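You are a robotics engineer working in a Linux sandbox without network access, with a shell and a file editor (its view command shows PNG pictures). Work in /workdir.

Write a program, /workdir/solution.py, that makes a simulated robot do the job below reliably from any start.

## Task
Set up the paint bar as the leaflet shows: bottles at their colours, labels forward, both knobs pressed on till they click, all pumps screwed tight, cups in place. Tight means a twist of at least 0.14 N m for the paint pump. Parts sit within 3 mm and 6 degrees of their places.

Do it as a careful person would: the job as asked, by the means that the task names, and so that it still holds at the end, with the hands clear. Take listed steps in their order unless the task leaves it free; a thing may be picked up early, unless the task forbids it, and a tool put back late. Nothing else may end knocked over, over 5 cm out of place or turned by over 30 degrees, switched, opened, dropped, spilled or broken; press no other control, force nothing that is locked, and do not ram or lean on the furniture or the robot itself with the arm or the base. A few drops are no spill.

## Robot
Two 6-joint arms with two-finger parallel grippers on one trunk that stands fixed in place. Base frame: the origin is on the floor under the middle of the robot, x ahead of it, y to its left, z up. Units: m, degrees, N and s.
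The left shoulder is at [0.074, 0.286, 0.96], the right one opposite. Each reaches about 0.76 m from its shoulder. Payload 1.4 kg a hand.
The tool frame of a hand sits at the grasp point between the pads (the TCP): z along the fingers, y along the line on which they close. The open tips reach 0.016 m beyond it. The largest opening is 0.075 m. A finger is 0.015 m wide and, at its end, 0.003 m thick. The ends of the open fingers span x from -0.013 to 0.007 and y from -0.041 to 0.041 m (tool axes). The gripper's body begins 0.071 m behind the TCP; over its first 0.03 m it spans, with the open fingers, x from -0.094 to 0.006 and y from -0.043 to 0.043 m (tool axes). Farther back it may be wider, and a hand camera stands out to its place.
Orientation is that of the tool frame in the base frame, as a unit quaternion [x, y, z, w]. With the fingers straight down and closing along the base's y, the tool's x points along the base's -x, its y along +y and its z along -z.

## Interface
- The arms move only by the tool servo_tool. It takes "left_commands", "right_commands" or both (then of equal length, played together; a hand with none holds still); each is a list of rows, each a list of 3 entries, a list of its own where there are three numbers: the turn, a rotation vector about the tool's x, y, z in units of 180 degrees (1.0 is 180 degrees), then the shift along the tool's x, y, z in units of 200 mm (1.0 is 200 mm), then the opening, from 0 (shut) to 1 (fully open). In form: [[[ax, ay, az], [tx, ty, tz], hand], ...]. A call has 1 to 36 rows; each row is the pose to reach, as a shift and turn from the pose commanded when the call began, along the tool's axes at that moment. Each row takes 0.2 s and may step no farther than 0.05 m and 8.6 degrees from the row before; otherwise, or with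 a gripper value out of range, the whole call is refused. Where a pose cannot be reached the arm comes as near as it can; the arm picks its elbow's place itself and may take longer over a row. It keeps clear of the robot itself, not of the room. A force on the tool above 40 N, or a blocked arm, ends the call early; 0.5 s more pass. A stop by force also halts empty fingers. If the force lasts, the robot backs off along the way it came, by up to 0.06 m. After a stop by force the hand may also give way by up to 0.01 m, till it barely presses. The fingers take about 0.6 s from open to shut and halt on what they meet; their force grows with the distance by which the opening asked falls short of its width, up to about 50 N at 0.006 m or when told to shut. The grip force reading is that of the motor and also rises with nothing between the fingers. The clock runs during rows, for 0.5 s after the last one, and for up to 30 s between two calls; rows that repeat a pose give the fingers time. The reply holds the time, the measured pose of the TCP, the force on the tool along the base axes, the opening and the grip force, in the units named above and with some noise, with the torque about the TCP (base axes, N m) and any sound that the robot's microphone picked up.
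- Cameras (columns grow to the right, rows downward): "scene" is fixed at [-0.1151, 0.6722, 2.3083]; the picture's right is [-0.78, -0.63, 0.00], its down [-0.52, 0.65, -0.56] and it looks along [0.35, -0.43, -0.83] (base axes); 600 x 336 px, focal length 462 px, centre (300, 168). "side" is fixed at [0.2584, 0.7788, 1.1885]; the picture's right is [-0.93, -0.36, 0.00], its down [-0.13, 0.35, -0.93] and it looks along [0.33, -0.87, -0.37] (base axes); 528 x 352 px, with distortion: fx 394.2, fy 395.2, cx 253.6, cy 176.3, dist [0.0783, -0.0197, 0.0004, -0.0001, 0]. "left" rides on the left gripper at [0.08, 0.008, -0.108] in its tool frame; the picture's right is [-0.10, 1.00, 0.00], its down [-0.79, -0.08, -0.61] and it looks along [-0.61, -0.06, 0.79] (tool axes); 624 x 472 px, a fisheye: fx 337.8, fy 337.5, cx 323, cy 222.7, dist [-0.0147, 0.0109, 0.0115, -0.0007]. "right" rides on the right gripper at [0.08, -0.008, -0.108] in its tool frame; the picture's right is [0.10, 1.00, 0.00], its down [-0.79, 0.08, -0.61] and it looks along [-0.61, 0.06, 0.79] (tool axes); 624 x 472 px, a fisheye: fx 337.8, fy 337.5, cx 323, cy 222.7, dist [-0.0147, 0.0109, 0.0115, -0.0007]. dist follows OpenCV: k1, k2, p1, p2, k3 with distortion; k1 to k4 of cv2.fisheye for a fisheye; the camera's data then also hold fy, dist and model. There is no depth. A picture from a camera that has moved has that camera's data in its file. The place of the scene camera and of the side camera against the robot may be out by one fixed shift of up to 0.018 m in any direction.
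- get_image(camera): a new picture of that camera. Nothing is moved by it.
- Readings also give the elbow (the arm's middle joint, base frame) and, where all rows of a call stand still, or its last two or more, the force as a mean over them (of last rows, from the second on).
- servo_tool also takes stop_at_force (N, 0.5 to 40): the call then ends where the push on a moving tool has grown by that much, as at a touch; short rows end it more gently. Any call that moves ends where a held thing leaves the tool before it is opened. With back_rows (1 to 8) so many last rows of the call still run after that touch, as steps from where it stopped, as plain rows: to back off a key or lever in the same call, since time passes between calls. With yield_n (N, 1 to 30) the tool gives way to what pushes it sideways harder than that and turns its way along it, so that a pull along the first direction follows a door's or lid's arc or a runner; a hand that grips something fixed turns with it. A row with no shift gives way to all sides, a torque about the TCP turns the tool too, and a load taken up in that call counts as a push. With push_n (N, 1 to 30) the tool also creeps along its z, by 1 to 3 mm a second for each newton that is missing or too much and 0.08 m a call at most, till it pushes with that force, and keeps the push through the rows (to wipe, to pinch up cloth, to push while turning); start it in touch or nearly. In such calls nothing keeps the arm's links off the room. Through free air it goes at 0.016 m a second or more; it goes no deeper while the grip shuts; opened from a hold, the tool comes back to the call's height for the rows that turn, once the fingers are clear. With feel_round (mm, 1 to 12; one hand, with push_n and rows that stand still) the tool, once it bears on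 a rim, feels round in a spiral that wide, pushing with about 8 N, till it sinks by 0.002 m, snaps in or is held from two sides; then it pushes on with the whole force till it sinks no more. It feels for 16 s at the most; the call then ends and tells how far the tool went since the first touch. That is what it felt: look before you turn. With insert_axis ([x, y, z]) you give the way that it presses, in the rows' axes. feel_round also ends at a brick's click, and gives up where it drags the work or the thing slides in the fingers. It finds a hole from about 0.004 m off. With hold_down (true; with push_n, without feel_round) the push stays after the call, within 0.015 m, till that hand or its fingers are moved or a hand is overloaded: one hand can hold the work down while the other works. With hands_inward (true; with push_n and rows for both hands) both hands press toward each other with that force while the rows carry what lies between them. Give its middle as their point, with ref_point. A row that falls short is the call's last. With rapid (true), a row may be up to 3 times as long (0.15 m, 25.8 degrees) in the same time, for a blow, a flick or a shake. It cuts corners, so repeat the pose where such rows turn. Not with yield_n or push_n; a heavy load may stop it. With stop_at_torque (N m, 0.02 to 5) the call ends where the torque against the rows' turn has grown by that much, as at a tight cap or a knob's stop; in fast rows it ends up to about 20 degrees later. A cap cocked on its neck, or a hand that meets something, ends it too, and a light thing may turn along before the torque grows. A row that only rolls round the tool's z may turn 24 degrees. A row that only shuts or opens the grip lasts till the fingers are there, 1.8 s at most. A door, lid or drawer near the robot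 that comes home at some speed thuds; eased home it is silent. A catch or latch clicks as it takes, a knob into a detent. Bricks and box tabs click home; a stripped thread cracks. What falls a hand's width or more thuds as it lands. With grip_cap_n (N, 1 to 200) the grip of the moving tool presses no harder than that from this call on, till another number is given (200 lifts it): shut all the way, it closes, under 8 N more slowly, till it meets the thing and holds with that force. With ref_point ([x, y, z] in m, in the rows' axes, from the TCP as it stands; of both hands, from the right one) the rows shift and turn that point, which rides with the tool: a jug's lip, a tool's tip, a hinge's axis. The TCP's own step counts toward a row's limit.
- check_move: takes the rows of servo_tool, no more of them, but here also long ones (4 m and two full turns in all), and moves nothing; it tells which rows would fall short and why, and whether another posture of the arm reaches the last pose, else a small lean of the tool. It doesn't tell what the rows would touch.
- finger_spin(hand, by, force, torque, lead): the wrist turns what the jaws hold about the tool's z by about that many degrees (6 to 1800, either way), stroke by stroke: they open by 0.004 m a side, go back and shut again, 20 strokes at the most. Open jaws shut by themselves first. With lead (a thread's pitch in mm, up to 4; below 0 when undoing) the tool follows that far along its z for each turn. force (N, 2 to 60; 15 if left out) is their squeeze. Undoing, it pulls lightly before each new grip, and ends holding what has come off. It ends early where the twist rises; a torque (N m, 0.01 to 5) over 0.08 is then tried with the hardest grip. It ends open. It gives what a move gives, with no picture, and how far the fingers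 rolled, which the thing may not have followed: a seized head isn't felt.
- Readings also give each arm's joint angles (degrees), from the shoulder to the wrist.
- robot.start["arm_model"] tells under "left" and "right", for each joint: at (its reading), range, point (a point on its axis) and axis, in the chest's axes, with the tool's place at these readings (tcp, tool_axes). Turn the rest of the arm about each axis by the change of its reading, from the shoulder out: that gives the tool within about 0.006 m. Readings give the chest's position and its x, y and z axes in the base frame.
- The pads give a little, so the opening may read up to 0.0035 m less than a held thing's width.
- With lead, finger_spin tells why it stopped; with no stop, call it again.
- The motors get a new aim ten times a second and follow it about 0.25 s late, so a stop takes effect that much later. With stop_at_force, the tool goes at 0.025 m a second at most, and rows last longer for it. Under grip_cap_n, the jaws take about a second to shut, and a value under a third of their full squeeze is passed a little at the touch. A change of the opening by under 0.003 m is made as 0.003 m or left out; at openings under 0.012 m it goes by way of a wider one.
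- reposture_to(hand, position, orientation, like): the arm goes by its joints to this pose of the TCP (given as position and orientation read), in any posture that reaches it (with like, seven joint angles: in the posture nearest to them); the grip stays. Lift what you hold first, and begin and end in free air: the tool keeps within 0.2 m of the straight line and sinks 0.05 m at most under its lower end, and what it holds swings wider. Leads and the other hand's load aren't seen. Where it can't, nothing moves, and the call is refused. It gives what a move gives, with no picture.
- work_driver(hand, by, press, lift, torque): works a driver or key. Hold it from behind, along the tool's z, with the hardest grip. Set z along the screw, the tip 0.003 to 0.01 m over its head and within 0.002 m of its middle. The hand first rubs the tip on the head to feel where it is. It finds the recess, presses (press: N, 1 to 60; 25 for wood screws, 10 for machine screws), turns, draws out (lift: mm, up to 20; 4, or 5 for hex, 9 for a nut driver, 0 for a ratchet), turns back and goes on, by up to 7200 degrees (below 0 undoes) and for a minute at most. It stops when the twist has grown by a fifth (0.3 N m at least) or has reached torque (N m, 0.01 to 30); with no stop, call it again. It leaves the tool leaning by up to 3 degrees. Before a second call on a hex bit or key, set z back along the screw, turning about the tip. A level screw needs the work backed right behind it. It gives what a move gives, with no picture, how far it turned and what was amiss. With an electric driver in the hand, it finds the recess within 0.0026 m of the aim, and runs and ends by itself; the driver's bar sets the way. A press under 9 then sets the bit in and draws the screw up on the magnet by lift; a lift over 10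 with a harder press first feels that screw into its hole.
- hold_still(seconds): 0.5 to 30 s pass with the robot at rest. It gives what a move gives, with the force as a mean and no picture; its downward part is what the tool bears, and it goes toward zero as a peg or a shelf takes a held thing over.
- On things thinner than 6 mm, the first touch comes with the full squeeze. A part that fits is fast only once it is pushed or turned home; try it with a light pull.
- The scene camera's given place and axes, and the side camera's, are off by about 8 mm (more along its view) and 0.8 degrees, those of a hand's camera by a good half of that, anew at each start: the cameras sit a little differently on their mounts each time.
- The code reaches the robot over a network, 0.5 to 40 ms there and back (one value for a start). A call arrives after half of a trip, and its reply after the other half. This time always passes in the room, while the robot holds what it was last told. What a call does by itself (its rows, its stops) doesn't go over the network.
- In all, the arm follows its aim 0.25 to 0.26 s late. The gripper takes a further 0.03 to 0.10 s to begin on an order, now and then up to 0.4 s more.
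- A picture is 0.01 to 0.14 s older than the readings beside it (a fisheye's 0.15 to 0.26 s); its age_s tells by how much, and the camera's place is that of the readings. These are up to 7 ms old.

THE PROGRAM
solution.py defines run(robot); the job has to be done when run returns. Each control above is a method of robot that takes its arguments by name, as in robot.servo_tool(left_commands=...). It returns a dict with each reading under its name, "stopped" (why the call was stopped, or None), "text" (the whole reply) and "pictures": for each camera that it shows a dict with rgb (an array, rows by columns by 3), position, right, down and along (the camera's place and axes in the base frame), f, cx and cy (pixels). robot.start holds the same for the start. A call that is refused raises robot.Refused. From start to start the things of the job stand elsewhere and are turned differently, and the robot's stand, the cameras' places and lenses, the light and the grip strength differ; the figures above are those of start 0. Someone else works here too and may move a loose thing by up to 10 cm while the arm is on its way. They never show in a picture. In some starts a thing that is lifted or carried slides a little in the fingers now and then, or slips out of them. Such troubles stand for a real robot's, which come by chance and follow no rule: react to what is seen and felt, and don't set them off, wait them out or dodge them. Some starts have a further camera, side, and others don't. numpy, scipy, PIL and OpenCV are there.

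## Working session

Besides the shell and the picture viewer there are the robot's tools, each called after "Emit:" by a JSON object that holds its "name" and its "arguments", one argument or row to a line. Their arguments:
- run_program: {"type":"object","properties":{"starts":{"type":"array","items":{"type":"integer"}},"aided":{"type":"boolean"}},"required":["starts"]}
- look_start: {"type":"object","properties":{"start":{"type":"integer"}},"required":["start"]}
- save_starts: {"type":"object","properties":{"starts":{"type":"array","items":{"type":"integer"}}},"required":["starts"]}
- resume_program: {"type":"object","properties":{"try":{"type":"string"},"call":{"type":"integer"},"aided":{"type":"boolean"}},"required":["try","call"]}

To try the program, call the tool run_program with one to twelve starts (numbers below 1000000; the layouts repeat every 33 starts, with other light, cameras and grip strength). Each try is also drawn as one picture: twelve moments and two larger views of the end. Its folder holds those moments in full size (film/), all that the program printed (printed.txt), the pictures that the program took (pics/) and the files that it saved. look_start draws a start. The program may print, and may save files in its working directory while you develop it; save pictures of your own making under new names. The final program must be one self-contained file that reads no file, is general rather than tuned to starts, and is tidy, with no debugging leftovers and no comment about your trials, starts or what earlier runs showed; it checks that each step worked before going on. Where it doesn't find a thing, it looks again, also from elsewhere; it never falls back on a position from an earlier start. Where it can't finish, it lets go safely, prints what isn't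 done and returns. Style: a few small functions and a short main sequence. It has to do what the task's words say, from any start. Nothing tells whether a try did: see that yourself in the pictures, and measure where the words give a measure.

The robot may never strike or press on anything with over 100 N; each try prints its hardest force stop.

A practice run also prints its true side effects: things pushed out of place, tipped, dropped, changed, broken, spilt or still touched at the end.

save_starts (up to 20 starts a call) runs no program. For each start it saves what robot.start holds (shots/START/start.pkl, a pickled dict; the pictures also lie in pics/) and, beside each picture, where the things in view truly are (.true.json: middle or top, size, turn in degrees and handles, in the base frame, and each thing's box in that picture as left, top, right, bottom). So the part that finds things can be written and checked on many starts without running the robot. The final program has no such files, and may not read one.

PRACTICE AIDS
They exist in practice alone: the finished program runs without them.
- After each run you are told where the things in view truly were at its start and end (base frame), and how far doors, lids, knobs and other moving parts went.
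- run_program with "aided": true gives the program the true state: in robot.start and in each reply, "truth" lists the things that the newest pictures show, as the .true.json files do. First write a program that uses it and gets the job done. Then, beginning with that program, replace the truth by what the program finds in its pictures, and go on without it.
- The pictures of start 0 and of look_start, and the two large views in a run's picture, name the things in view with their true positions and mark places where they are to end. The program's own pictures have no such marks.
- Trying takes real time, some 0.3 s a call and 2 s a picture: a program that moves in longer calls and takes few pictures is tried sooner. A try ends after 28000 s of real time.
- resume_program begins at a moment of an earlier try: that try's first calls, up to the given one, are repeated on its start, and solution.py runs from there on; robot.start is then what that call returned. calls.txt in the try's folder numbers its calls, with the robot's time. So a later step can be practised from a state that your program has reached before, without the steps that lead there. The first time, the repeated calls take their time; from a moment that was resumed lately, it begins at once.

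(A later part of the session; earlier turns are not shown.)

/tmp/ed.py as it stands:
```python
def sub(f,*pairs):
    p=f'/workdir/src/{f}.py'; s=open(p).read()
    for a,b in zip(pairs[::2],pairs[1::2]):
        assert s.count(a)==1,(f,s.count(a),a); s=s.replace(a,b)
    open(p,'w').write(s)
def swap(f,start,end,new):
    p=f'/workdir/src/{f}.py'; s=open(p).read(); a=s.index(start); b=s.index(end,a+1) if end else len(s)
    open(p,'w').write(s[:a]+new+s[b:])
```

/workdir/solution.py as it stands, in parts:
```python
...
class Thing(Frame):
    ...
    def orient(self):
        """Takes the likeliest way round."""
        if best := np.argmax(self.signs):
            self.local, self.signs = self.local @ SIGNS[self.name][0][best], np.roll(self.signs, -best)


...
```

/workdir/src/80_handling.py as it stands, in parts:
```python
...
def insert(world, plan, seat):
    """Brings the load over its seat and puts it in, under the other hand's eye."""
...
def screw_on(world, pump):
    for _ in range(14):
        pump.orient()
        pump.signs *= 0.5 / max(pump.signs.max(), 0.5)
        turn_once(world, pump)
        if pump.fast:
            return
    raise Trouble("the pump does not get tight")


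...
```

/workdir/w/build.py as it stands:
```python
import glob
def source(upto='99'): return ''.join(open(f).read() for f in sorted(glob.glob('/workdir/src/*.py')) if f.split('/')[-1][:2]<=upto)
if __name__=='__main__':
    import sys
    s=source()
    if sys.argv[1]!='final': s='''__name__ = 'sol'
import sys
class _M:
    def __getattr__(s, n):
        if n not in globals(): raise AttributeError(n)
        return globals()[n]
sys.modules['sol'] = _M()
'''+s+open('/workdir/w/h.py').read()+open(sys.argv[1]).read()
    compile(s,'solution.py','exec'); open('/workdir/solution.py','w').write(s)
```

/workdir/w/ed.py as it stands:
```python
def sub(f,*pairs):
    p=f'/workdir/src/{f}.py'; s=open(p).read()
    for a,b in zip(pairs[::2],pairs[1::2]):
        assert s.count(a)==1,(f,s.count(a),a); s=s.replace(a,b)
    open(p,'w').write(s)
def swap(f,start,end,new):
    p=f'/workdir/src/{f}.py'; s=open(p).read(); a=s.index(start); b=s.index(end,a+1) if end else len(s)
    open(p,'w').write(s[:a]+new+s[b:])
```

```bash
cd /workdir && sed -i 's/    for _ in range(14):\n        pump.orient/XX/' src/80_handling.py && python - <<'E'
import sys; sys.path.insert(0,'w')
from ed import *
sub('80_handling.py' if False else 'src/80_handling.py' if False else '80_handling.py', "for _ in range(14):\n        pump.orient()", "for _ in range(24):\n        pump.orient()")
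E
grep -n "range(24)" src/80_handling.py; python w/build.py w/e3.py; cp -r src w/src_018; wc -l solution.py
```

```text
2174 solution.pyTraceback (most recent call last):
  File "<stdin>", line 3, in <module>
  File "/workdir/w/ed.py", line 2, in sub
    p=f'/workdir/src/{f}.py'; s=open(p).read()
                                ~~~~^^^
FileNotFoundError: [Errno 2] No such file or directory: '/workdir/src/80_handling.py.py'
```

```bash
cd /workdir && cat w/ed.py && python - <<'E'
import sys; sys.path.insert(0,'w')
from ed import *
sub('80_handling', "for _ in range(14):\n        pump.orient()", "for _ in range(24):\n        pump.orient()")
E
grep -n "range(24)" src/80_handling.py; python w/build.py w/e3.py; rm -r w/src_018; cp -r src w/src_018; wc -l solution.py; rm -rf runs/00[1-9]_* runs/01[0-3]_*; df -h . | tail -1
```

```text
def sub(f,*pairs):
    p=f'/workdir/src/{f}.py'; s=open(p).read()
    for a,b in zip(pairs[::2],pairs[1::2]):
        assert s.count(a)==1,(f,s.count(a),a); s=s.replace(a,b)
    open(p,'w').write(s)
def swap(f,start,end,new):
    p=f'/workdir/src/{f}.py'; s=open(p).read(); a=s.index(start); b=s.index(end,a+1) if end else len(s)
    open(p,'w').write(s[:a]+new+s[b:])
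267:    for _ in range(24):
2174 solution.py
/dev/vda        252G  3.9G   78G   5% /
```

Emit:
{"name": "run_program", "arguments": {
  "starts": [1,2,3,4,5,6,7,8,9,10],
  "aided": true
}}

```text
start 1: the program ran to its end; ended at 2301 s after 1734 calls; force stops 0; side effects: none; picture: runs/018_start1/film.png
truly, at the start (base frame, m): paint bar base middle [0.448, -0.038, 0.816], turned -90.0 degrees; white paint bottle middle [0.611, 0.246, 0.808], turned -17.0 degrees; portion cup middle [0.384, 0.355, 0.762], turned 158.0 degrees; yellow paint bottle middle [0.46, 0.269, 0.814], turned -89.0 degrees; portion cup middle [0.383, 0.255, 0.762], turned 4.0 degrees; red paint bottle middle [0.525, 0.363, 0.814], turned -87.0 degrees; portion cup middle [0.29, 0.363, 0.762], turned -90.0 degrees; blue paint bottle middle [0.45, 0.355, 0.814], turned -13.0 degrees; portion cup middle [0.29, 0.283, 0.762], turned -90.0 degrees; neck plate middle [0.411, -0.248, 0.758], turned 0.0 degrees; cup rail middle [0.303, 0.119, 0.753], turned 97.0 degrees; paint pump middle [0.285, -0.382, 0.758], turned -132.0 degrees; paint pump middle [0.369, -0.371, 0.761], turned -163.0 degrees; paint pump middle [0.488, -0.354, 0.761], turned 166.0 degrees; paint pump middle [0.641, -0.39, 0.749], turned -7.0 degrees; post knob middle [0.305, -0.317, 0.761], turned -90.0 degrees
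truly, at the end (base frame, m): paint bar base middle [0.405, -0.028, 0.816], turned -90.0 degrees; white paint bottle middle [0.435, 0.071, 0.816], turned -91.0 degrees; portion cup middle [0.378, -0.126, 0.778], turned -161.0 degrees; yellow paint bottle middle [0.435, 0.005, 0.816], turned -91.0 degrees; portion cup middle [0.377, -0.062, 0.778], turned 126.0 degrees; red paint bottle middle [0.436, -0.061, 0.816], turned -91.0 degrees; portion cup middle [0.377, 0.004, 0.778], turned 4.0 degrees; blue paint bottle middle [0.436, -0.127, 0.816], turned -91.0 degrees; portion cup middle [0.376, 0.07, 0.778], turned -174.0 degrees; neck plate middle [0.436, -0.028, 0.861], turned 90.0 degrees; cup rail middle [0.377, -0.028, 0.766], turned 90.0 degrees; paint pump middle [0.436, 0.01, 0.842], turned 172.0 degrees; paint pump middle [0.435, 0.076, 0.842], turned -174.0 degrees; paint pump middle [0.438, -0.057, 0.842], turned 155.0 degrees; paint pump middle [0.435, -0.122, 0.842], turned -171.0 degrees; post knob middle [0.435, 0.115, 0.881], turned 24.0 degrees
su52 wh151 ye195 re265 bl310 pl358 kn423 kn507 pu671 
SETBACK 817 the pump is not to be seen over its seat pu1077 pu1248 pu1453 
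SETBACK 1460 the rail is not where it was ra1553 cu1595 cu1638 cu1691 cu1731 en1734 
undone [] cpu 127

start 2: the program ran to its end; ended at 2516 s after 2003 calls; force stops 0; side effects: none; picture: runs/018_start2/film.png
truly, at the start (base frame, m): paint bar base middle [0.453, -0.077, 0.816], turned -90.0 degrees; white paint bottle middle [0.618, 0.222, 0.808], turned 54.0 degrees; portion cup middle [0.36, 0.313, 0.762], turned -90.0 degrees; yellow paint bottle middle [0.434, 0.201, 0.814], turned 4.0 degrees; portion cup middle [0.372, 0.199, 0.762], turned -8.0 degrees; red paint bottle middle [0.525, 0.313, 0.814], turned -87.0 degrees; portion cup middle [0.29, 0.313, 0.762], turned -90.0 degrees; blue paint bottle middle [0.435, 0.313, 0.814], turned -96.0 degrees; portion cup middle [0.266, 0.232, 0.762], turned -149.0 degrees; neck plate middle [0.421, -0.294, 0.758], turned -1.0 degrees; cup rail middle [0.41, 0.137, 0.754], turned 0.0 degrees; paint pump middle [0.283, -0.49, 0.761], turned 94.0 degrees; paint pump middle [0.43, -0.493, 0.755], turned -13.0 degrees; paint pump middle [0.475, -0.4, 0.761], turned 5.0 degrees; paint pump middle [0.572, -0.417, 0.762], turned -48.0 degrees; post knob middle [0.336, -0.383, 0.755], turned -118.0 degrees
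truly, at the end (base frame, m): paint bar base middle [0.39, -0.08, 0.816], turned -90.0 degrees; white paint bottle middle [0.421, 0.019, 0.816], turned -92.0 degrees; portion cup middle [0.36, 0.313, 0.762], turned -90.0 degrees; yellow paint bottle middle [0.421, -0.047, 0.816], turned -92.0 degrees; portion cup middle [0.372, 0.199, 0.762], turned -8.0 degrees; red paint bottle middle [0.421, -0.113, 0.816], turned -92.0 degrees; portion cup middle [0.29, 0.313, 0.762], turned -90.0 degrees; blue paint bottle middle [0.42, -0.179, 0.816], turned -91.0 degrees; portion cup middle [0.264, 0.233, 0.762], turned -149.0 degrees; neck plate middle [0.421, -0.08, 0.861], turned 90.0 degrees; cup rail middle [0.418, 0.142, 0.765], turned 43.0 degrees; paint pump middle [0.422, 0.024, 0.842], turned 169.0 degrees; paint pump middle [0.424, -0.109, 0.842], turned 142.0 degrees; paint pump middle [0.423, -0.042, 0.842], turned 153.0 degrees; paint pump middle [0.423, -0.174, 0.842], turned 153.0 degrees; post knob middle [0.42, -0.223, 0.881], turned -74.0 degrees
su52 wh135 ye188 re235 bl295 pl342 kn460 kn558 
SETBACK 672 the left arm has met something pu837 pu1069 
SETBACK 1200 the right arm has met something 
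SETBACK 1314 the right arm has met something 
SETBACK 1373 the right arm has met something pu1446 pu1667 
SETBACK 1686 the left arm was stopped in row 8 (left hand): the held thing left the tool; the commanded pose is now the mea missing [('rail', 1)] 
SETBACK 1743 no rail is to be seen missing [('rail', 1)] 
SETBACK 1795 no rail is to be seen missing [('rail', 1)] 
SETBACK 1847 no rail is to be seen missing [('rail', 1)] 
SETBACK 1899 no rail is to be seen missing [('rail', 1)] 
SETBACK 1951 no rail is to be seen missing [('rail', 1)] 
SETBACK 2003 no rail is to be seen en2003 
undone ['rail', 'cup', 'cup', 'cup', 'cup'] cpu 147

start 3: the program ran to its end; ended at 3721 s after 2981 calls; force stops 0; side effects: none; picture: runs/018_start3/film.png
truly, at the start (base frame, m): paint bar base middle [0.556, -0.137, 0.816], turned -176.0 degrees; white paint bottle middle [0.67, 0.212, 0.814], turned 130.0 degrees; portion cup middle [0.497, 0.31, 0.762], turned -88.0 degrees; yellow paint bottle middle [0.576, 0.225, 0.814], turned -92.0 degrees; portion cup middle [0.485, 0.228, 0.762], turned 127.0 degrees; red paint bottle middle [0.773, 0.232, 0.808], turned -7.0 degrees; portion cup middle [0.42, 0.338, 0.762], turned 63.0 degrees; blue paint bottle middle [0.572, 0.295, 0.814], turned -113.0 degrees; portion cup middle [0.415, 0.207, 0.762], turned -39.0 degrees; neck plate middle [0.561, -0.298, 0.758], turned 0.0 degrees; cup rail middle [0.512, 0.068, 0.752], turned -14.0 degrees; paint pump middle [0.427, -0.427, 0.761], turned -178.0 degrees; paint pump middle [0.55, -0.529, 0.749], turned -79.0 degrees; paint pump middle [0.662, -0.486, 0.761], turned -178.0 degrees; paint pump middle [0.742, -0.423, 0.757], turned 4.0 degrees; post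 knob middle [0.477, -0.391, 0.755], turned -133.0 degrees
truly, at the end (base frame, m): paint bar base middle [0.378, -0.342, 0.819], turned -110.0 degrees; white paint bottle middle [0.441, -0.259, 0.818], turned -110.0 degrees; portion cup middle [0.341, -0.364, 0.782], turned 146.0 degrees; yellow paint bottle middle [0.419, -0.321, 0.819], turned -110.0 degrees; portion cup middle [0.425, -0.057, 0.757], turned -105.0 degrees; red paint bottle middle [0.397, -0.383, 0.821], turned -110.0 degrees; portion cup middle [0.363, -0.302, 0.781], turned -84.0 degrees; blue paint bottle middle [0.375, -0.445, 0.822], turned -110.0 degrees; portion cup middle [0.318, -0.427, 0.783], turned 26.0 degrees; neck plate middle [0.408, -0.351, 0.865], turned 70.0 degrees; cup rail middle [0.353, -0.334, 0.769], turned 70.0 degrees; paint pump middle [0.422, -0.317, 0.846], turned 136.0 degrees; paint pump middle [0.442, -0.253, 0.845], turned 172.0 degrees; paint pump middle [0.379, -0.442, 0.848], turned 118.0 degrees; paint pump middle [0.4, -0.379, 0.847], turned 138.0 degrees; post knob middle [0.359, -0.486, 0.887], turned -144.0 degrees
su52 
SETBACK 127 the left arm was stopped in row 5 (left hand): the held thing left the tool; the commanded pose is now the mea missing [('white', 1)] 
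SETBACK 184 no white is to be seen 
SETBACK 288 the white is not where it was wh398 ye443 re510 bl557 pl639 kn733 kn852 
SETBACK 1116 the fingers missed the pump pu1274 pu1462 pu1673 pu1890 
SETBACK 1893 the right arm has met something 
SETBACK 1894 the right arm was stopped in row 11 (right hand): the held thing left the tool; the commanded pose is now the  
SETBACK 1947 the base is not to be seen 
SETBACK 1999 the base is not to be seen 
SETBACK 2051 the base is not to be seen missing [('rail', 1)] 
SETBACK 2103 no rail is to be seen ra2199 
SETBACK 2298 the cup is not to be seen over its seat missing [('cup', 1)] cu2442 cu2511 
SETBACK 2560 the cup is not to be seen over its seat missing [('cup', 1)] cu2667 
SETBACK 2667 no cup is to be seen missing [('cup', 1)] 
SETBACK 2721 no cup is to be seen missing [('cup', 1)] 
SETBACK 2773 no cup is to be seen missing [('cup', 1)] 
SETBACK 2825 no cup is to be seen missing [('cup', 1)] 
SETBACK 2877 no cup is to be seen missing [('cup', 1)] 
SETBACK 2929 no cup is to be seen missing [('cup', 1)] 
SETBACK 2981 no cup is to be seen en2981 
undone ['cup'] cpu 214

start 4: the program ran to its end; ended at 2662 s after 2016 calls; force stops 0; side effects: none; picture: runs/018_start4/film.png
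truly, at the start (base frame, m): paint bar base middle [0.576, 0.02, 0.816], turned -88.0 degrees; white paint bottle middle [0.625, 0.325, 0.814], turned -85.0 degrees; portion cup middle [0.48, 0.424, 0.762], turned -151.0 degrees; yellow paint bottle middle [0.535, 0.325, 0.814], turned -94.0 degrees; portion cup middle [0.466, 0.322, 0.762], turned 21.0 degrees; red paint bottle middle [0.723, 0.358, 0.808], turned 98.0 degrees; portion cup middle [0.39, 0.413, 0.762], turned -90.0 degrees; blue paint bottle middle [0.563, 0.442, 0.814], turned -42.0 degrees; portion cup middle [0.361, 0.326, 0.762], turned 119.0 degrees; neck plate middle [0.511, -0.198, 0.758], turned 0.0 degrees; cup rail middle [0.51, 0.237, 0.754], turned 0.0 degrees; paint pump middle [0.404, -0.391, 0.761], turned 148.0 degrees; paint pump middle [0.497, -0.307, 0.761], turned -3.0 degrees; paint pump middle [0.548, -0.392, 0.761], turned 91.0 degrees; paint pump middle [0.713, -0.345, 0.755], turned -17.0 degrees; post knob middle [0.387, -0.247, 0.755], turned -119.0 degrees
truly, at the end (base frame, m): paint bar base middle [0.427, 0.015, 0.816], turned -91.0 degrees; white paint bottle middle [0.459, 0.114, 0.816], turned -92.0 degrees; portion cup middle [0.398, -0.082, 0.778], turned -115.0 degrees; yellow paint bottle middle [0.458, 0.048, 0.816], turned -92.0 degrees; portion cup middle [0.398, -0.016, 0.778], turned -17.0 degrees; red paint bottle middle [0.457, -0.018, 0.816], turned -92.0 degrees; portion cup middle [0.398, 0.05, 0.778], turned -38.0 degrees; blue paint bottle middle [0.456, -0.084, 0.816], turned -92.0 degrees; portion cup middle [0.399, 0.114, 0.778], turned -89.0 degrees; neck plate middle [0.457, 0.014, 0.861], turned 89.0 degrees; cup rail middle [0.399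, 0.016, 0.766], turned 89.0 degrees; paint pump middle [0.458, 0.053, 0.842], turned -177.0 degrees; paint pump middle [0.464, 0.112, 0.842], turned 74.0 degrees; paint pump middle [0.459, -0.013, 0.842], turned 164.0 degrees; paint pump middle [0.462, -0.083, 0.842], turned 100.0 degrees; post knob middle [0.459, 0.158, 0.881], turned 68.0 degrees
missing [('pump', 1)] su52 wh121 ye162 re239 bl292 pl343 kn422 
SETBACK 454 the knob is not to be seen over its seat kn587 
SETBACK 864 the pump does not sit in its seat pu1086 pu1295 pu1515 
SETBACK 1534 the fingers missed the pump pu1795 ra1841 cu1889 cu1930 cu1969 cu2013 en2016 
undone [] cpu 157

start 5: the program ran to its end; ended at 2352 s after 1901 calls; force stops 0; side effects: pb pump3 is still touched; picture: runs/018_start5/film.png
truly, at the start (base frame, m): paint bar base middle [0.548, -0.051, 0.816], turned -173.0 degrees; white paint bottle middle [0.763, 0.186, 0.808], turned 73.0 degrees; portion cup middle [0.486, 0.3, 0.762], turned 124.0 degrees; yellow paint bottle middle [0.57, 0.225, 0.814], turned -91.0 degrees; portion cup middle [0.494, 0.229, 0.762], turned -87.0 degrees; red paint bottle middle [0.771, 0.286, 0.808], turned 66.0 degrees; portion cup middle [0.42, 0.305, 0.762], turned -87.0 degrees; blue paint bottle middle [0.575, 0.305, 0.814], turned 97.0 degrees; portion cup middle [0.424, 0.225, 0.762], turned -87.0 degrees; neck plate middle [0.561, -0.298, 0.758], turned 0.0 degrees; cup rail middle [0.549, 0.136, 0.754], turned 3.0 degrees; paint pump middle [0.457, -0.46, 0.823], turned 0.0 degrees; paint pump middle [0.533, -0.437, 0.761], turned -151.0 degrees; paint pump middle [0.642, -0.403, 0.761], turned -11.0 degrees; paint pump middle [0.708, -0.406, 0.761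], turned -151.0 degrees; post knob middle [0.417, -0.359, 0.755], turned 129.0 degrees
truly, at the end (base frame, m): paint bar base middle [0.451, -0.082, 0.816], turned -90.0 degrees; white paint bottle middle [0.482, 0.017, 0.816], turned -92.0 degrees; portion cup middle [0.486, 0.3, 0.762], turned 124.0 degrees; yellow paint bottle middle [0.482, -0.049, 0.816], turned -92.0 degrees; portion cup middle [0.494, 0.229, 0.762], turned -87.0 degrees; red paint bottle middle [0.482, -0.115, 0.816], turned -92.0 degrees; portion cup middle [0.42, 0.305, 0.762], turned -87.0 degrees; blue paint bottle middle [0.482, -0.18, 0.816], turned -90.0 degrees; portion cup middle [0.424, 0.225, 0.762], turned -87.0 degrees; neck plate middle [0.483, -0.081, 0.861], turned 90.0 degrees; cup rail middle [0.549, 0.136, 0.754], turned 3.0 degrees; paint pump middle [0.485, 0.022, 0.842], turned 147.0 degrees; paint pump middle [0.486, -0.045, 0.842], turned 133.0 degrees; paint pump middle [0.484, -0.11, 0.842], turned 148.0 degrees; paint pump middle [0.495, -0.154, 0.993], turned -117.0 degrees; post knob middle [0.482, 0.061, 0.881], turned 169.0 degrees
su52 wh168 ye208 re289 bl370 pl428 kn487 kn596 pu795 
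SETBACK 1036 the pump does not sit in its seat pu1395 pu1599 
SETBACK 1861 the pump does not sit in its seat 
SETBACK 1865 there is no room for the pump 
SETBACK 1868 there is no room for the pump 
SETBACK 1871 there is no room for the pump 
SETBACK 1874 there is no room for the pump 
SETBACK 1877 there is no room for the pump 
SETBACK 1880 there is no room for the pump 
SETBACK 1883 there is no room for the pump 
SETBACK 1886 there is no room for the pump 
SETBACK 1889 there is no room for the pump 
SETBACK 1892 there is no room for the pump 
SETBACK 1895 there is no room for the pump 
SETBACK 1898 there is no room for the pump 
SETBACK 1901 there is no room for the pump en1901 
undone ['pump', 'rail', 'cup', 'cup', 'cup', 'cup'] cpu 130

start 6: the program ran to its end; ended at 2355 s after 1878 calls; force stops 0; side effects: none; picture: runs/018_start6/film.png
truly, at the start (base frame, m): paint bar base middle [0.505, -0.075, 0.816], turned 87.0 degrees; white paint bottle middle [0.705, 0.211, 0.808], turned -26.0 degrees; portion cup middle [0.44, 0.313, 0.762], turned -90.0 degrees; yellow paint bottle middle [0.547, 0.206, 0.814], turned -22.0 degrees; portion cup middle [0.422, 0.214, 0.762], turned -177.0 degrees; red paint bottle middle [0.724, 0.292, 0.808], turned -104.0 degrees; portion cup middle [0.354, 0.276, 0.762], turned -6.0 degrees; blue paint bottle middle [0.534, 0.322, 0.814], turned -4.0 degrees; portion cup middle [0.36, 0.198, 0.762], turned 115.0 degrees; neck plate middle [0.521, -0.293, 0.758], turned -1.0 degrees; cup rail middle [0.49, 0.137, 0.754], turned 0.0 degrees; paint pump middle [0.397, -0.514, 0.758], turned -112.0 degrees; paint pump middle [0.487, -0.455, 0.823], turned -1.0 degrees; paint pump middle [0.546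, -0.481, 0.761], turned 91.0 degrees; paint pump middle [0.693, -0.426, 0.757], turned -9.0 degrees; post knob middle [0.345, -0.334, 0.749], turned 120.0 degrees
truly, at the end (base frame, m): paint bar base middle [0.4, -0.077, 0.816], turned -88.0 degrees; white paint bottle middle [0.427, 0.023, 0.816], turned -89.0 degrees; portion cup middle [0.44, 0.313, 0.762], turned -90.0 degrees; yellow paint bottle middle [0.43, -0.043, 0.816], turned -89.0 degrees; portion cup middle [0.422, 0.214, 0.762], turned -177.0 degrees; red paint bottle middle [0.433, -0.109, 0.816], turned -89.0 degrees; portion cup middle [0.354, 0.276, 0.762], turned -6.0 degrees; blue paint bottle middle [0.435, -0.175, 0.816], turned -89.0 degrees; portion cup middle [0.36, 0.198, 0.762], turned 115.0 degrees; neck plate middle [0.432, -0.076, 0.861], turned 92.0 degrees; cup rail middle [0.49, 0.137, 0.754], turned 0.0 degrees; paint pump middle [0.434, -0.04, 0.842], turned 127.0 degrees; paint pump middle [0.433, 0.023, 0.842], turned 88.0 degrees; paint pump middle [0.433, -0.103, 0.842], turned 171.0 degrees; paint pump middle [0.693, -0.426, 0.757], turned -9.0 degrees; post knob middle [0.437, -0.219, 0.881], turned 120.0 degrees
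missing [('pump', 1)] su52 
SETBACK 88 the left arm was stopped in row 5 (left hand): the held thing left the tool; the commanded pose is now the mea missing [('pump', 1)] 
SETBACK 160 the left arm was stopped in row 5 (left hand): the held thing left the tool; the commanded pose is now the mea missing [('pump', 1)] wh267 ye315 re359 bl403 pl452 
SETBACK 605 the knob does not sit in its seat missing [('pump', 1)] kn782 kn850 pu1017 
SETBACK 1156 the right arm has met something missing [('pump', 1)] 
SETBACK 1273 the right arm was stopped in row 9 (right hand): the held thing left the tool; the commanded pose is now the m missing [('pump', 1)] pu1345 pu1564 
SETBACK 1564 no pump is to be seen missing [('pump', 1)] 
SETBACK 1617 no pump is to be seen missing [('pump', 1)] 
SETBACK 1670 no pump is to be seen missing [('pump', 1)] 
SETBACK 1722 no pump is to be seen missing [('pump', 1)] 
SETBACK 1774 no pump is to be seen missing [('pump', 1)] 
SETBACK 1826 no pump is to be seen missing [('pump', 1)] 
SETBACK 1878 no pump is to be seen en1878 
undone ['pump', 'rail', 'cup', 'cup', 'cup', 'cup'] cpu 135

start 7: the program ran to its end; ended at 563 s after 473 calls; force stops 0; side effects: none; picture: runs/018_start7/film.png
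truly, at the start (base frame, m): paint bar base middle [0.425, 0.246, 0.816], turned 179.0 degrees; white paint bottle middle [0.669, 0.561, 0.808], turned 61.0 degrees; portion cup middle [0.399, 0.603, 0.762], turned 4.0 degrees; yellow paint bottle middle [0.48, 0.515, 0.814], turned -96.0 degrees; portion cup middle [0.406, 0.526, 0.762], turned -92.0 degrees; red paint bottle middle [0.573, 0.6, 0.814], turned -89.0 degrees; portion cup middle [0.322, 0.592, 0.762], turned 65.0 degrees; blue paint bottle middle [0.491, 0.616, 0.814], turned 128.0 degrees; portion cup middle [0.336, 0.529, 0.762], turned -92.0 degrees; neck plate middle [0.445, 0.003, 0.758], turned -2.0 degrees; cup rail middle [0.452, 0.428, 0.754], turned -2.0 degrees; paint pump middle [0.307, -0.186, 0.755], turned -91.0 degrees; paint pump middle [0.45, -0.215, 0.753], turned -82.0 degrees; paint pump middle [0.5, -0.112, 0.761], turned -107.0 degrees; paint pump middle [0.606, -0.163, 0.817], turned -70.0 degrees; post knob middle [0.383, -0.037, 0.755], turned 73.0 degrees
truly, at the end (base frame, m): paint bar base middle [0.479, 0.223, 0.816], turned -90.0 degrees; white paint bottle middle [0.535, 0.268, 0.832], turned -27.0 degrees; portion cup middle [0.399, 0.603, 0.762], turned 4.0 degrees; yellow paint bottle middle [0.48, 0.515, 0.814], turned -96.0 degrees; portion cup middle [0.406, 0.526, 0.762], turned -92.0 degrees; red paint bottle middle [0.573, 0.6, 0.814], turned -89.0 degrees; portion cup middle [0.322, 0.592, 0.762], turned 65.0 degrees; blue paint bottle middle [0.491, 0.616, 0.814], turned 128.0 degrees; portion cup middle [0.336, 0.529, 0.762], turned -92.0 degrees; neck plate middle [0.445, 0.003, 0.758], turned -2.0 degrees; cup rail middle [0.452, 0.428, 0.754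], turned -2.0 degrees; paint pump middle [0.307, -0.186, 0.755], turned -91.0 degrees; paint pump middle [0.45, -0.215, 0.753], turned -82.0 degrees; paint pump middle [0.5, -0.112, 0.761], turned -107.0 degrees; paint pump middle [0.606, -0.163, 0.817], turned -70.0 degrees; post knob middle [0.383, -0.037, 0.755], turned 73.0 degrees
su52 
SETBACK 145 the white is not to be seen over its seat 
SETBACK 213 the base is out of reach 
SETBACK 265 the base is out of reach 
SETBACK 317 the base is out of reach 
SETBACK 369 the base is out of reach 
SETBACK 421 the base is out of reach 
SETBACK 473 the base is out of reach en473 
undone ['white', 'yellow', 'red', 'blue', 'plate', 'knob', 'knob', 'pump', 'pump', 'pump', 'pump', 'rail', 'cup', 'cup', 'cup', 'cup'] cpu 54

start 8: the program ran to its end; ended at 2367 s after 1801 calls; force stops 0; side effects: none; picture: runs/018_start8/film.png
truly, at the start (base frame, m): paint bar base middle [0.495, -0.067, 0.816], turned -174.0 degrees; white paint bottle middle [0.615, 0.214, 0.814], turned -87.0 degrees; portion cup middle [0.454, 0.289, 0.762], turned 19.0 degrees; yellow paint bottle middle [0.525, 0.217, 0.814], turned -96.0 degrees; portion cup middle [0.459, 0.193, 0.762], turned -69.0 degrees; red paint bottle middle [0.72, 0.294, 0.808], turned -136.0 degrees; portion cup middle [0.383, 0.309, 0.762], turned -92.0 degrees; blue paint bottle middle [0.544, 0.289, 0.814], turned -101.0 degrees; portion cup middle [0.364, 0.224, 0.762], turned -41.0 degrees; neck plate middle [0.502, -0.305, 0.758], turned 1.0 degrees; cup rail middle [0.509, 0.099, 0.754], turned 179.0 degrees; paint pump middle [0.382, -0.49, 0.761], turned 160.0 degrees; paint pump middle [0.472, -0.468, 0.823], turned 1.0 degrees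; paint pump middle [0.568, -0.512, 0.761], turned -105.0 degrees; paint pump middle [0.678, -0.413, 0.757], turned -5.0 degrees; post knob middle [0.384, -0.365, 0.755], turned 116.0 degrees
truly, at the end (base frame, m): paint bar base middle [0.412, -0.085, 0.816], turned -89.0 degrees; white paint bottle middle [0.442, 0.013, 0.816], turned -89.0 degrees; portion cup middle [0.384, -0.118, 0.778], turned 73.0 degrees; yellow paint bottle middle [0.443, -0.052, 0.816], turned -91.0 degrees; portion cup middle [0.386, -0.185, 0.778], turned -95.0 degrees; red paint bottle middle [0.443, -0.118, 0.816], turned -91.0 degrees; portion cup middle [0.384, 0.014, 0.778], turned -18.0 degrees; blue paint bottle middle [0.444, -0.184, 0.816], turned -91.0 degrees; portion cup middle [0.383, -0.052, 0.778], turned -115.0 degrees; neck plate middle [0.443, -0.085, 0.861], turned 91.0 degrees; cup rail middle [0.384, -0.085, 0.766], turned 90.0 degrees; paint pump middle [0.441, -0.047, 0.842], turned -166.0 degrees; paint pump middle [0.445, 0.009, 0.842], turned 36.0 degrees; paint pump middle [0.439, -0.183, 0.842], turned -107.0 degrees; paint pump middle [0.438, -0.116, 0.842], turned -114.0 degrees; post knob middle [0.441, 0.058, 0.881], turned 168.0 degrees
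su52 wh141 ye192 re245 bl300 pl339 kn394 kn480 pu659 
SETBACK 921 the right arm has met something pu1017 pu1188 pu1399 
SETBACK 1415 the left arm was stopped in row 4 (left hand): the held thing left the tool; the commanded pose is now the mea ra1515 cu1556 cu1596 
SETBACK 1643 the cup is not to be seen over its seat cu1753 cu1798 en1801 
undone [] cpu 143

start 9: the program ran to its end; ended at 1839 s after 1465 calls; force stops 0; side effects: none; picture: runs/018_start9/film.png
truly, at the start (base frame, m): paint bar base middle [0.556, 0.023, 0.816], turned -86.0 degrees; white paint bottle middle [0.712, 0.333, 0.808], turned -109.0 degrees; portion cup middle [0.46, 0.413, 0.762], turned -90.0 degrees; yellow paint bottle middle [0.544, 0.237, 0.814], turned 170.0 degrees; portion cup middle [0.46, 0.333, 0.762], turned -90.0 degrees; red paint bottle middle [0.712, 0.416, 0.808], turned 9.0 degrees; portion cup middle [0.368, 0.42, 0.762], turned 88.0 degrees; blue paint bottle middle [0.562, 0.408, 0.814], turned 93.0 degrees; portion cup middle [0.39, 0.333, 0.762], turned -90.0 degrees; neck plate middle [0.511, -0.198, 0.758], turned 0.0 degrees; cup rail middle [0.395, 0.156, 0.752], turned 79.0 degrees; paint pump middle [0.396, -0.317, 0.76], turned -77.0 degrees; paint pump middle [0.464, -0.395, 0.761], turned 101.0 degrees; paint pump middle [0.618, -0.395, 0.761], turned -124.0 degrees; paint pump middle [0.677, -0.32, 0.762], turned -106.0 degrees; post knob middle [0.405, -0.267, 0.761], turned -90.0 degrees
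truly, at the end (base frame, m): paint bar base middle [0.4, 0.021, 0.816], turned -90.0 degrees; white paint bottle middle [0.43, 0.121, 0.816], turned -91.0 degrees; portion cup middle [0.46, 0.413, 0.762], turned -90.0 degrees; yellow paint bottle middle [0.43, 0.055, 0.816], turned -91.0 degrees; portion cup middle [0.46, 0.333, 0.762], turned -90.0 degrees; red paint bottle middle [0.431, -0.011, 0.816], turned -90.0 degrees; portion cup middle [0.368, 0.42, 0.762], turned 88.0 degrees; blue paint bottle middle [0.431, -0.078, 0.816], turned -90.0 degrees; portion cup middle [0.39, 0.333, 0.762], turned -90.0 degrees; neck plate middle [0.43, 0.022, 0.861], turned 90.0 degrees; cup rail middle [0.463, 0.514, 0.748], turned 180.0 degrees; paint pump middle [0.428, 0.125, 0.842], turned -154.0 degrees; paint pump middle [0.431, 0.06, 0.842], turned 178.0 degrees; paint pump middle [0.427, -0.015, 0.847], turned -42.0 degrees; paint pump middle [0.677, -0.319, 0.763], turned -115.0 degrees; post knob middle [0.43, 0.165, 0.881], turned 10.0 degrees
su52 wh142 ye197 re245 bl302 pl354 kn410 kn580 pu768 pu954 
SETBACK 1106 the fingers missed the pump 
SETBACK 1168 the right arm has met something 
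SETBACK 1228 the right arm has met something 
SETBACK 1287 the right arm has met something 
SETBACK 1346 the right arm has met something 
SETBACK 1405 the right arm has met something 
SETBACK 1464 the right arm has met something en1465 
undone ['pump', 'pump', 'rail', 'cup', 'cup', 'cup', 'cup'] cpu 109

start 10: the program ran to its end; ended at 2623 s after 1986 calls; force stops 0; side effects: none; picture: runs/018_start10/film.png
truly, at the start (base frame, m): paint bar base middle [0.488, -0.031, 0.816], turned 46.0 degrees; white paint bottle middle [0.727, 0.318, 0.808], turned -175.0 degrees; portion cup middle [0.46, 0.363, 0.762], turned -90.0 degrees; yellow paint bottle middle [0.535, 0.275, 0.814], turned -94.0 degrees; portion cup middle [0.471, 0.276, 0.762], turned 88.0 degrees; red paint bottle middle [0.626, 0.354, 0.814], turned 60.0 degrees; portion cup middle [0.376, 0.384, 0.762], turned 60.0 degrees; blue paint bottle middle [0.535, 0.363, 0.814], turned -96.0 degrees; portion cup middle [0.399, 0.27, 0.762], turned -79.0 degrees; neck plate middle [0.511, -0.248, 0.758], turned 0.0 degrees; cup rail middle [0.51, 0.187, 0.754], turned 0.0 degrees; paint pump middle [0.407, -0.41, 0.823], turned 0.0 degrees; paint pump middle [0.493, -0.431, 0.761], turned 126.0 degrees; paint pump middle [0.522, -0.335, 0.76], turned 86.0 degrees; paint pump middle [0.657, -0.361, 0.77], turned -28.0 degrees; post knob middle [0.359, -0.325, 0.755], turned 16.0 degrees
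truly, at the end (base frame, m): paint bar base middle [0.411, -0.029, 0.816], turned -90.0 degrees; white paint bottle middle [0.443, 0.07, 0.816], turned -92.0 degrees; portion cup middle [0.383, -0.061, 0.778], turned -43.0 degrees; yellow paint bottle middle [0.442, 0.004, 0.816], turned -92.0 degrees; portion cup middle [0.383, -0.127, 0.778], turned 42.0 degrees; red paint bottle middle [0.442, -0.062, 0.816], turned -92.0 degrees; portion cup middle [0.383, 0.005, 0.778], turned 156.0 degrees; blue paint bottle middle [0.441, -0.128, 0.816], turned -92.0 degrees; portion cup middle [0.384, 0.071, 0.778], turned -14.0 degrees; neck plate middle [0.443, -0.029, 0.861], turned 90.0 degrees; cup rail middle [0.383, -0.028, 0.766], turned 90.0 degrees; paint pump middle [0.448, 0.071, 0.842], turned 98.0 degrees; paint pump middle [0.444, -0.057, 0.842], turned 152.0 degrees; paint pump middle [0.443, 0.009, 0.842], turned 167.0 degrees; paint pump middle [0.442, -0.123, 0.842], turned 170.0 degrees; post knob middle [0.443, 0.114, 0.881], turned -143.0 degrees
su52 
SETBACK 141 the white is not to be seen over its seat wh282 ye323 
SETBACK 347 the red is the wrong way round 
SETBACK 428 the left arm was stopped in row 5 (left hand): the held thing left the tool; the commanded pose is now the mea re539 bl593 pl629 kn721 kn839 pu1006 pu1213 pu1477 pu1677 ra1718 cu1761 cu1804 cu1843 
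SETBACK 1869 the cup is not to be seen over its seat cu1983 en1986 
undone [] cpu 157
```

```bash
cd /workdir && cat w/lg.sh w/sv.py && cat src/55_arm.py
```

```text
#!/bin/bash
# lg.sh run start from to
awk -v a=$3 -v b=$4 '{if ($1+0>0) n=$1+0; if (n>=a && n<=b) print}' /workdir/runs/$(printf %03d $((10#$1)))_start$2/log.txt | grep -v "rows=1  p" | grep -v " pic " | sed "s/servo_ //; s/left joints allow.*//; s/right joints allow.*//; s/ M=\[[^]]*\]/${M:+&}/; s/stop_at_force/saf/; s/  */ /g" | cut -c1-${W:-190}
# sv.py run start calls... : overlay of belief on looks ; call:name crops round a thing
from vis import *
def getview(run,st,n):
    v=View.__new__(View); v.rgb,v.free,v.dist,v.focal,v.middle,v.table,v.camera,things,state,scr,v.tool,v.width=pickle.load(open(f'/workdir/runs/{int(run):03d}_start{st}/v_{n}.pkl','rb'))
    v.screens=[(Balls(*b),np.eye(4)) for b in scr]; v.things=things; v.before=pickle.loads(state); return v
def show(v,name=None,scale=1.5,half=80):
    S=[(KINDS[n].shape,T) for n,T in v.things if 'tray' not in n and n!='leaflet']
    if name: scale=450/(2*half)
    im=draw(v,[(s,T,(0,255,0)) for s,T in S],scale,S+v.screens)
    if name:
        c=min((apply(T,KINDS[n].shape.centre) for n,T in v.things if n==name),key=lambda p:norm(v.pixels(p)-(312,200))+300*norm(p-v.camera[:3,3])); c=(v.pixels(c)*scale).astype(int); h=225
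        im=cv2.copyMakeBorder(im,h,h,h,h,0); c=np.clip(c,0,[im.shape[1]-2*h,im.shape[0]-2*h]); im=im[c[1]:c[1]+2*h,c[0]:c[0]+2*h]
    return im
if __name__=='__main__':
    ims=[]; run,st=sys.argv[1:3]; labels=[]
    for a in sys.argv[3:]:
        if '/' in a: run,st=a.split('/'); continue
        n,*r=a.split(':'); ims.append(show(getview(run,st,n),r[0] if r else None,1.1,int(r[1]) if len(r)>1 else 80)); labels.append(f'{st}.{n}')
    sheet(ims,3 if ims[0].shape[1]==450 else 2,'/workdir/w/a.png',labels)
# ---------------------------------------------------------------- driving an arm

WIDEST = 0.075
BACK_OFF = at(z=-0.04)


class Trouble(Exception):
    """A step went wrong; it may be tried again."""


def read_tool(reply, side):
    return pose(Rotation.from_quat(reply[side + "_orientation"]).as_matrix(), reply[side + "_position"])


def read_camera(picture):
    return pose(np.transpose([picture["right"], picture["down"], picture["along"]]), picture["position"])


# The joints are springs (N m per radian) with friction: each trails its order by a slack that builds up over a short way.
# The shoulder's slack grows with the weight on it.
STIFFNESS = np.array([80, 80, 75, 10.5, 10, 10])
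SLACK, SLACK_GAIN = rad([0.24, 0.2, 0.45, 0.42, 0.32, 0.34]), rad([0, 0.045, 0, 0, 0, 0])
SLACK_WAY = rad([0.25, 0.08, 0.07, 0.11, 0.19, 0.15])


def trail(slack, move, most):
    full = most * np.sign(move)
    return full + (slack - full) * np.exp(-abs(move) / SLACK_WAY)


class Arm:
    """Poses are true poses in the room; q are joint angles as the arm reads them.
    The order last given is q plus the slack, the flex under the load's weight and the press, and a trim."""

    def __init__(self, robot, belief, side):
        self.robot, self.side, self.load, self.opening, self.tables, self.heard = robot, side, None, WIDEST, [], []
        reading = read_tool(robot.start, side)
        self.mount = inv(reading) @ read_camera(robot.start["pictures"][side])
        self.joints = Joints(belief, side, inverse(side, reading))
        self.camera = Frame(belief, self.joints, self.mount, spread(0.3, 4))
        self.order, self.slack, self.trim = self.joints.q, np.zeros(6), np.zeros(6)
        self.read(robot.start)

    @property
    def pose(self):
        return self.joints.pose

    def read(self, reply):
        self.reply, self.width = reply, reply[self.side + "_width"]
        self.force = np.array(reply.get(self.side + "_mean force", reply[self.side + "_contact_force"]))
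        self.joints.stand_at(inverse(self.side, read_tool(reply, self.side)))
        self.heard.append(str(reply.get("heard")))

    def balls(self, q=None, width=None):
        q, width = self.joints.q if q is None else q, self.width if width is None else width
        centres, radii = arm_balls(self.side, q + self.joints.bias, width)
        return apply(self.joints.foot, centres), radii

    def flex(self, qs, push=None, spot=None):
        """How far the orders must lead the joints to bear the load, and to push with a force at a spot of the tool."""
        axes, points, tools = chain(self.side, qs)
        middle = apply(self.load.local, self.load.shape.centre) if self.load else np.zeros(3)
        forces = [(middle, UP * self.load.kind.weight if self.load else 0 * UP), (middle if spot is None else spot, 0 * UP if push is None else push)]
        return sum(np.cross(axes, apply(tools, where)[..., None, :] - points) @ force for where, force in forces) / STIFFNESS

    def most_slack(self, q):
        return SLACK + SLACK_GAIN * abs(weight_torques(self.side, q))

    def twist(self, point):
        """The torque on the hand about an upright axis through a point."""
        return self.reply[self.side + "_ft_torque"][2] + np.cross(self.pose[:3, 3] - point, self.force)[2]

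    def play(self, orders, **options):
        """Runs one row for each order."""
        steps = inv(forward(self.side, self.order)) @ forward(self.side, orders)
        rows = [[(rotvec(step) / np.pi).tolist(), (step[:3, 3] / 0.2).tolist(), self.opening / WIDEST] for step in steps]
        try:
            self.read(self.robot.servo_tool(**{self.side + "_commands": rows}, **options))
        except self.robot.Refused as refusal:
            raise Trouble(f"a move was refused ({refusal})") from None
        self.order = orders[-1]
        if self.reply["stopped"]:
            self.take_stop(self.reply["stopped"])

    def take_stop(self, reason):
        """A stop sets the order to the place reached. It is harmless if the arm only lagged at the end of a long reach."""
        q, aim = self.joints.q, self.order - self.slack - self.trim - self.flex(self.order)
        sag = self.flex(q) * ("left the tool" not in reason)
        self.slack, self.trim = -np.clip(sag, -self.most_slack(q), self.most_slack(q)), np.zeros(6)
        self.order = q + sag + self.slack
        if "blocked" not in reason or norm(gap(*forward(self.side, [q, aim]))[3:]) > 0.05 or norm(self.force) > 12:
            raise Trouble(f"the {self.side} arm was {reason}")

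    def pause(self, rows=1, **options):
        self.play([self.order] * rows, **options)

    def reaches(self, qs):
        return self.joints.room(qs) > min(-rad(1.5), self.joints.room(self.joints.q) - 0.01)

    def follow(self, path, pace=0.04, push=None, spot=None):
        """Goes along a dense path, at most the pace (m) a row, starting and stopping gently.
        With a push (N) it is in touch with something; else it goes through free air."""
        if not self.reaches(path).all():
            raise Trouble(f"the {self.side} arm cannot reach")
        while len(path):
            slacks, most = [self.slack], self.most_slack(path[-1])
            for move in np.diff(np.r_[[self.joints.q], path], axis=0):
                slacks.append(trail(slacks[-1], move, most))
            orders = np.r_[[self.order], path + slacks[1:] + self.flex(path, push, spot) + self.trim]
            steps = gap(*forward(self.side, [orders[:-1], orders[1:]]))
            way = np.r_[0, np.cumsum(np.maximum(norm(steps[:, :3], axis=1) / min(rad(8), 4 * pace), norm(steps[:, 3:], axis=1) / pace) + 1e-9)]
            end = max(np.searchsorted(way, 22, "right") - 1, 1)
            time = np.linspace(0, 1, min(int(1.3 * way[end]) + 2, 35))[1:]
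            marks = way[end] * (time - 0.3 * np.sin(2 * np.pi * time) / (2 * np.pi))
            self.slack = slacks[end]
            rows = np.transpose([np.interp(np.r_[0, marks, way[end]], way, joint) for joint in orders.T])
            self.play(rows[1:])
            if push is None and not self.reply["stopped"]:
                self.review(rows, path[end - 1])
            path = path[end:]

    def review(self, rows, aim):
        """After rows meant for free air: goes back along them if the arm has met something, else learns from them."""
        weight, q = self.load.kind.weight if self.load else 0.0, self.joints.q
        resisted = (norm(self.force + UP * weight) - weight / 2) * (norm(gap(*forward(self.side, [q, aim]))[3:]) > 0.004)
        if resisted > 7:
            self.play(rows[max(norm(rows - q, axis=1).argmin() - 2, 0):][::-1])
            raise Trouble(f"the {self.side} arm has met something")
        if resisted < 4.5:
            self.learn(aim - q, self.most_slack(q))

    def learn(self, short, most):
        """Puts down what a move fell short by to slack, then to trim, and the rest to a misjudged order."""
        slack = np.clip(self.slack + 0.77 * short, -most, most)
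        trim, bound = self.trim + short + self.slack - slack, most + 0.4 * abs(self.flex(self.joints.q))
        self.slack, self.trim = slack, np.clip(trim, -bound, bound)
        self.order = self.order + self.trim - trim

    def line(self, T):
        """The path on which the tool goes straight to a pose."""
        step = gap(self.pose, T)
        return self.joints.solve(between(self.pose, T, np.linspace(0, 1, int(100 * norm(step[3:]) + 30 * norm(step[:3])) + 2)[1:]))

    def glide(self, T, pace=0.02, push=None, spot=None):
        self.follow(self.line(T), pace, push, spot)

    def back_off(self):
        """Draws the hand back along its fingers, as far as the joints allow."""
        path = self.line(self.pose @ BACK_OFF)
        self.follow(path[np.logical_and.accumulate(self.reaches(path))], 0.02)

    def miss(self, aim, point=(0, 0, 0)):
        """How far this point of the tool is from where the pose puts it; the height matters less."""
        return norm((apply(aim, point) - apply(self.pose, point)) * (1, 1, 0.55)) + 0.02 * norm(gap(self.pose, aim)[:3])

    def settle(self, aim, within, tries, point=(0, 0, 0)):
        for _ in range(tries):
            if self.miss(aim, point) > within:
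                self.glide(aim)

    def grip(self, opening, force=200):
        self.opening = np.clip(opening, 0, WIDEST)
        self.pause(grip_cap_n=force)

    def snap(self, picture=None):
        """A view of the hand's camera."""
        if picture is None:
            self.pause()
            picture = self.robot.get_image(camera=self.side)["pictures"][self.side]
            self.joints.stand_at(inverse(self.side, read_camera(picture) @ inv(self.mount)))
        view = View(picture, self.width, self.camera.local)
        if len(self.tables) < 9:
            self.tables.append(table_colour(view.rgb))
        view.arm, view.q, view.lag, view.camera = self, self.joints.q, self.joints.lag, self.camera.pose
        view.table = np.median(self.tables, 0)
        return view
```

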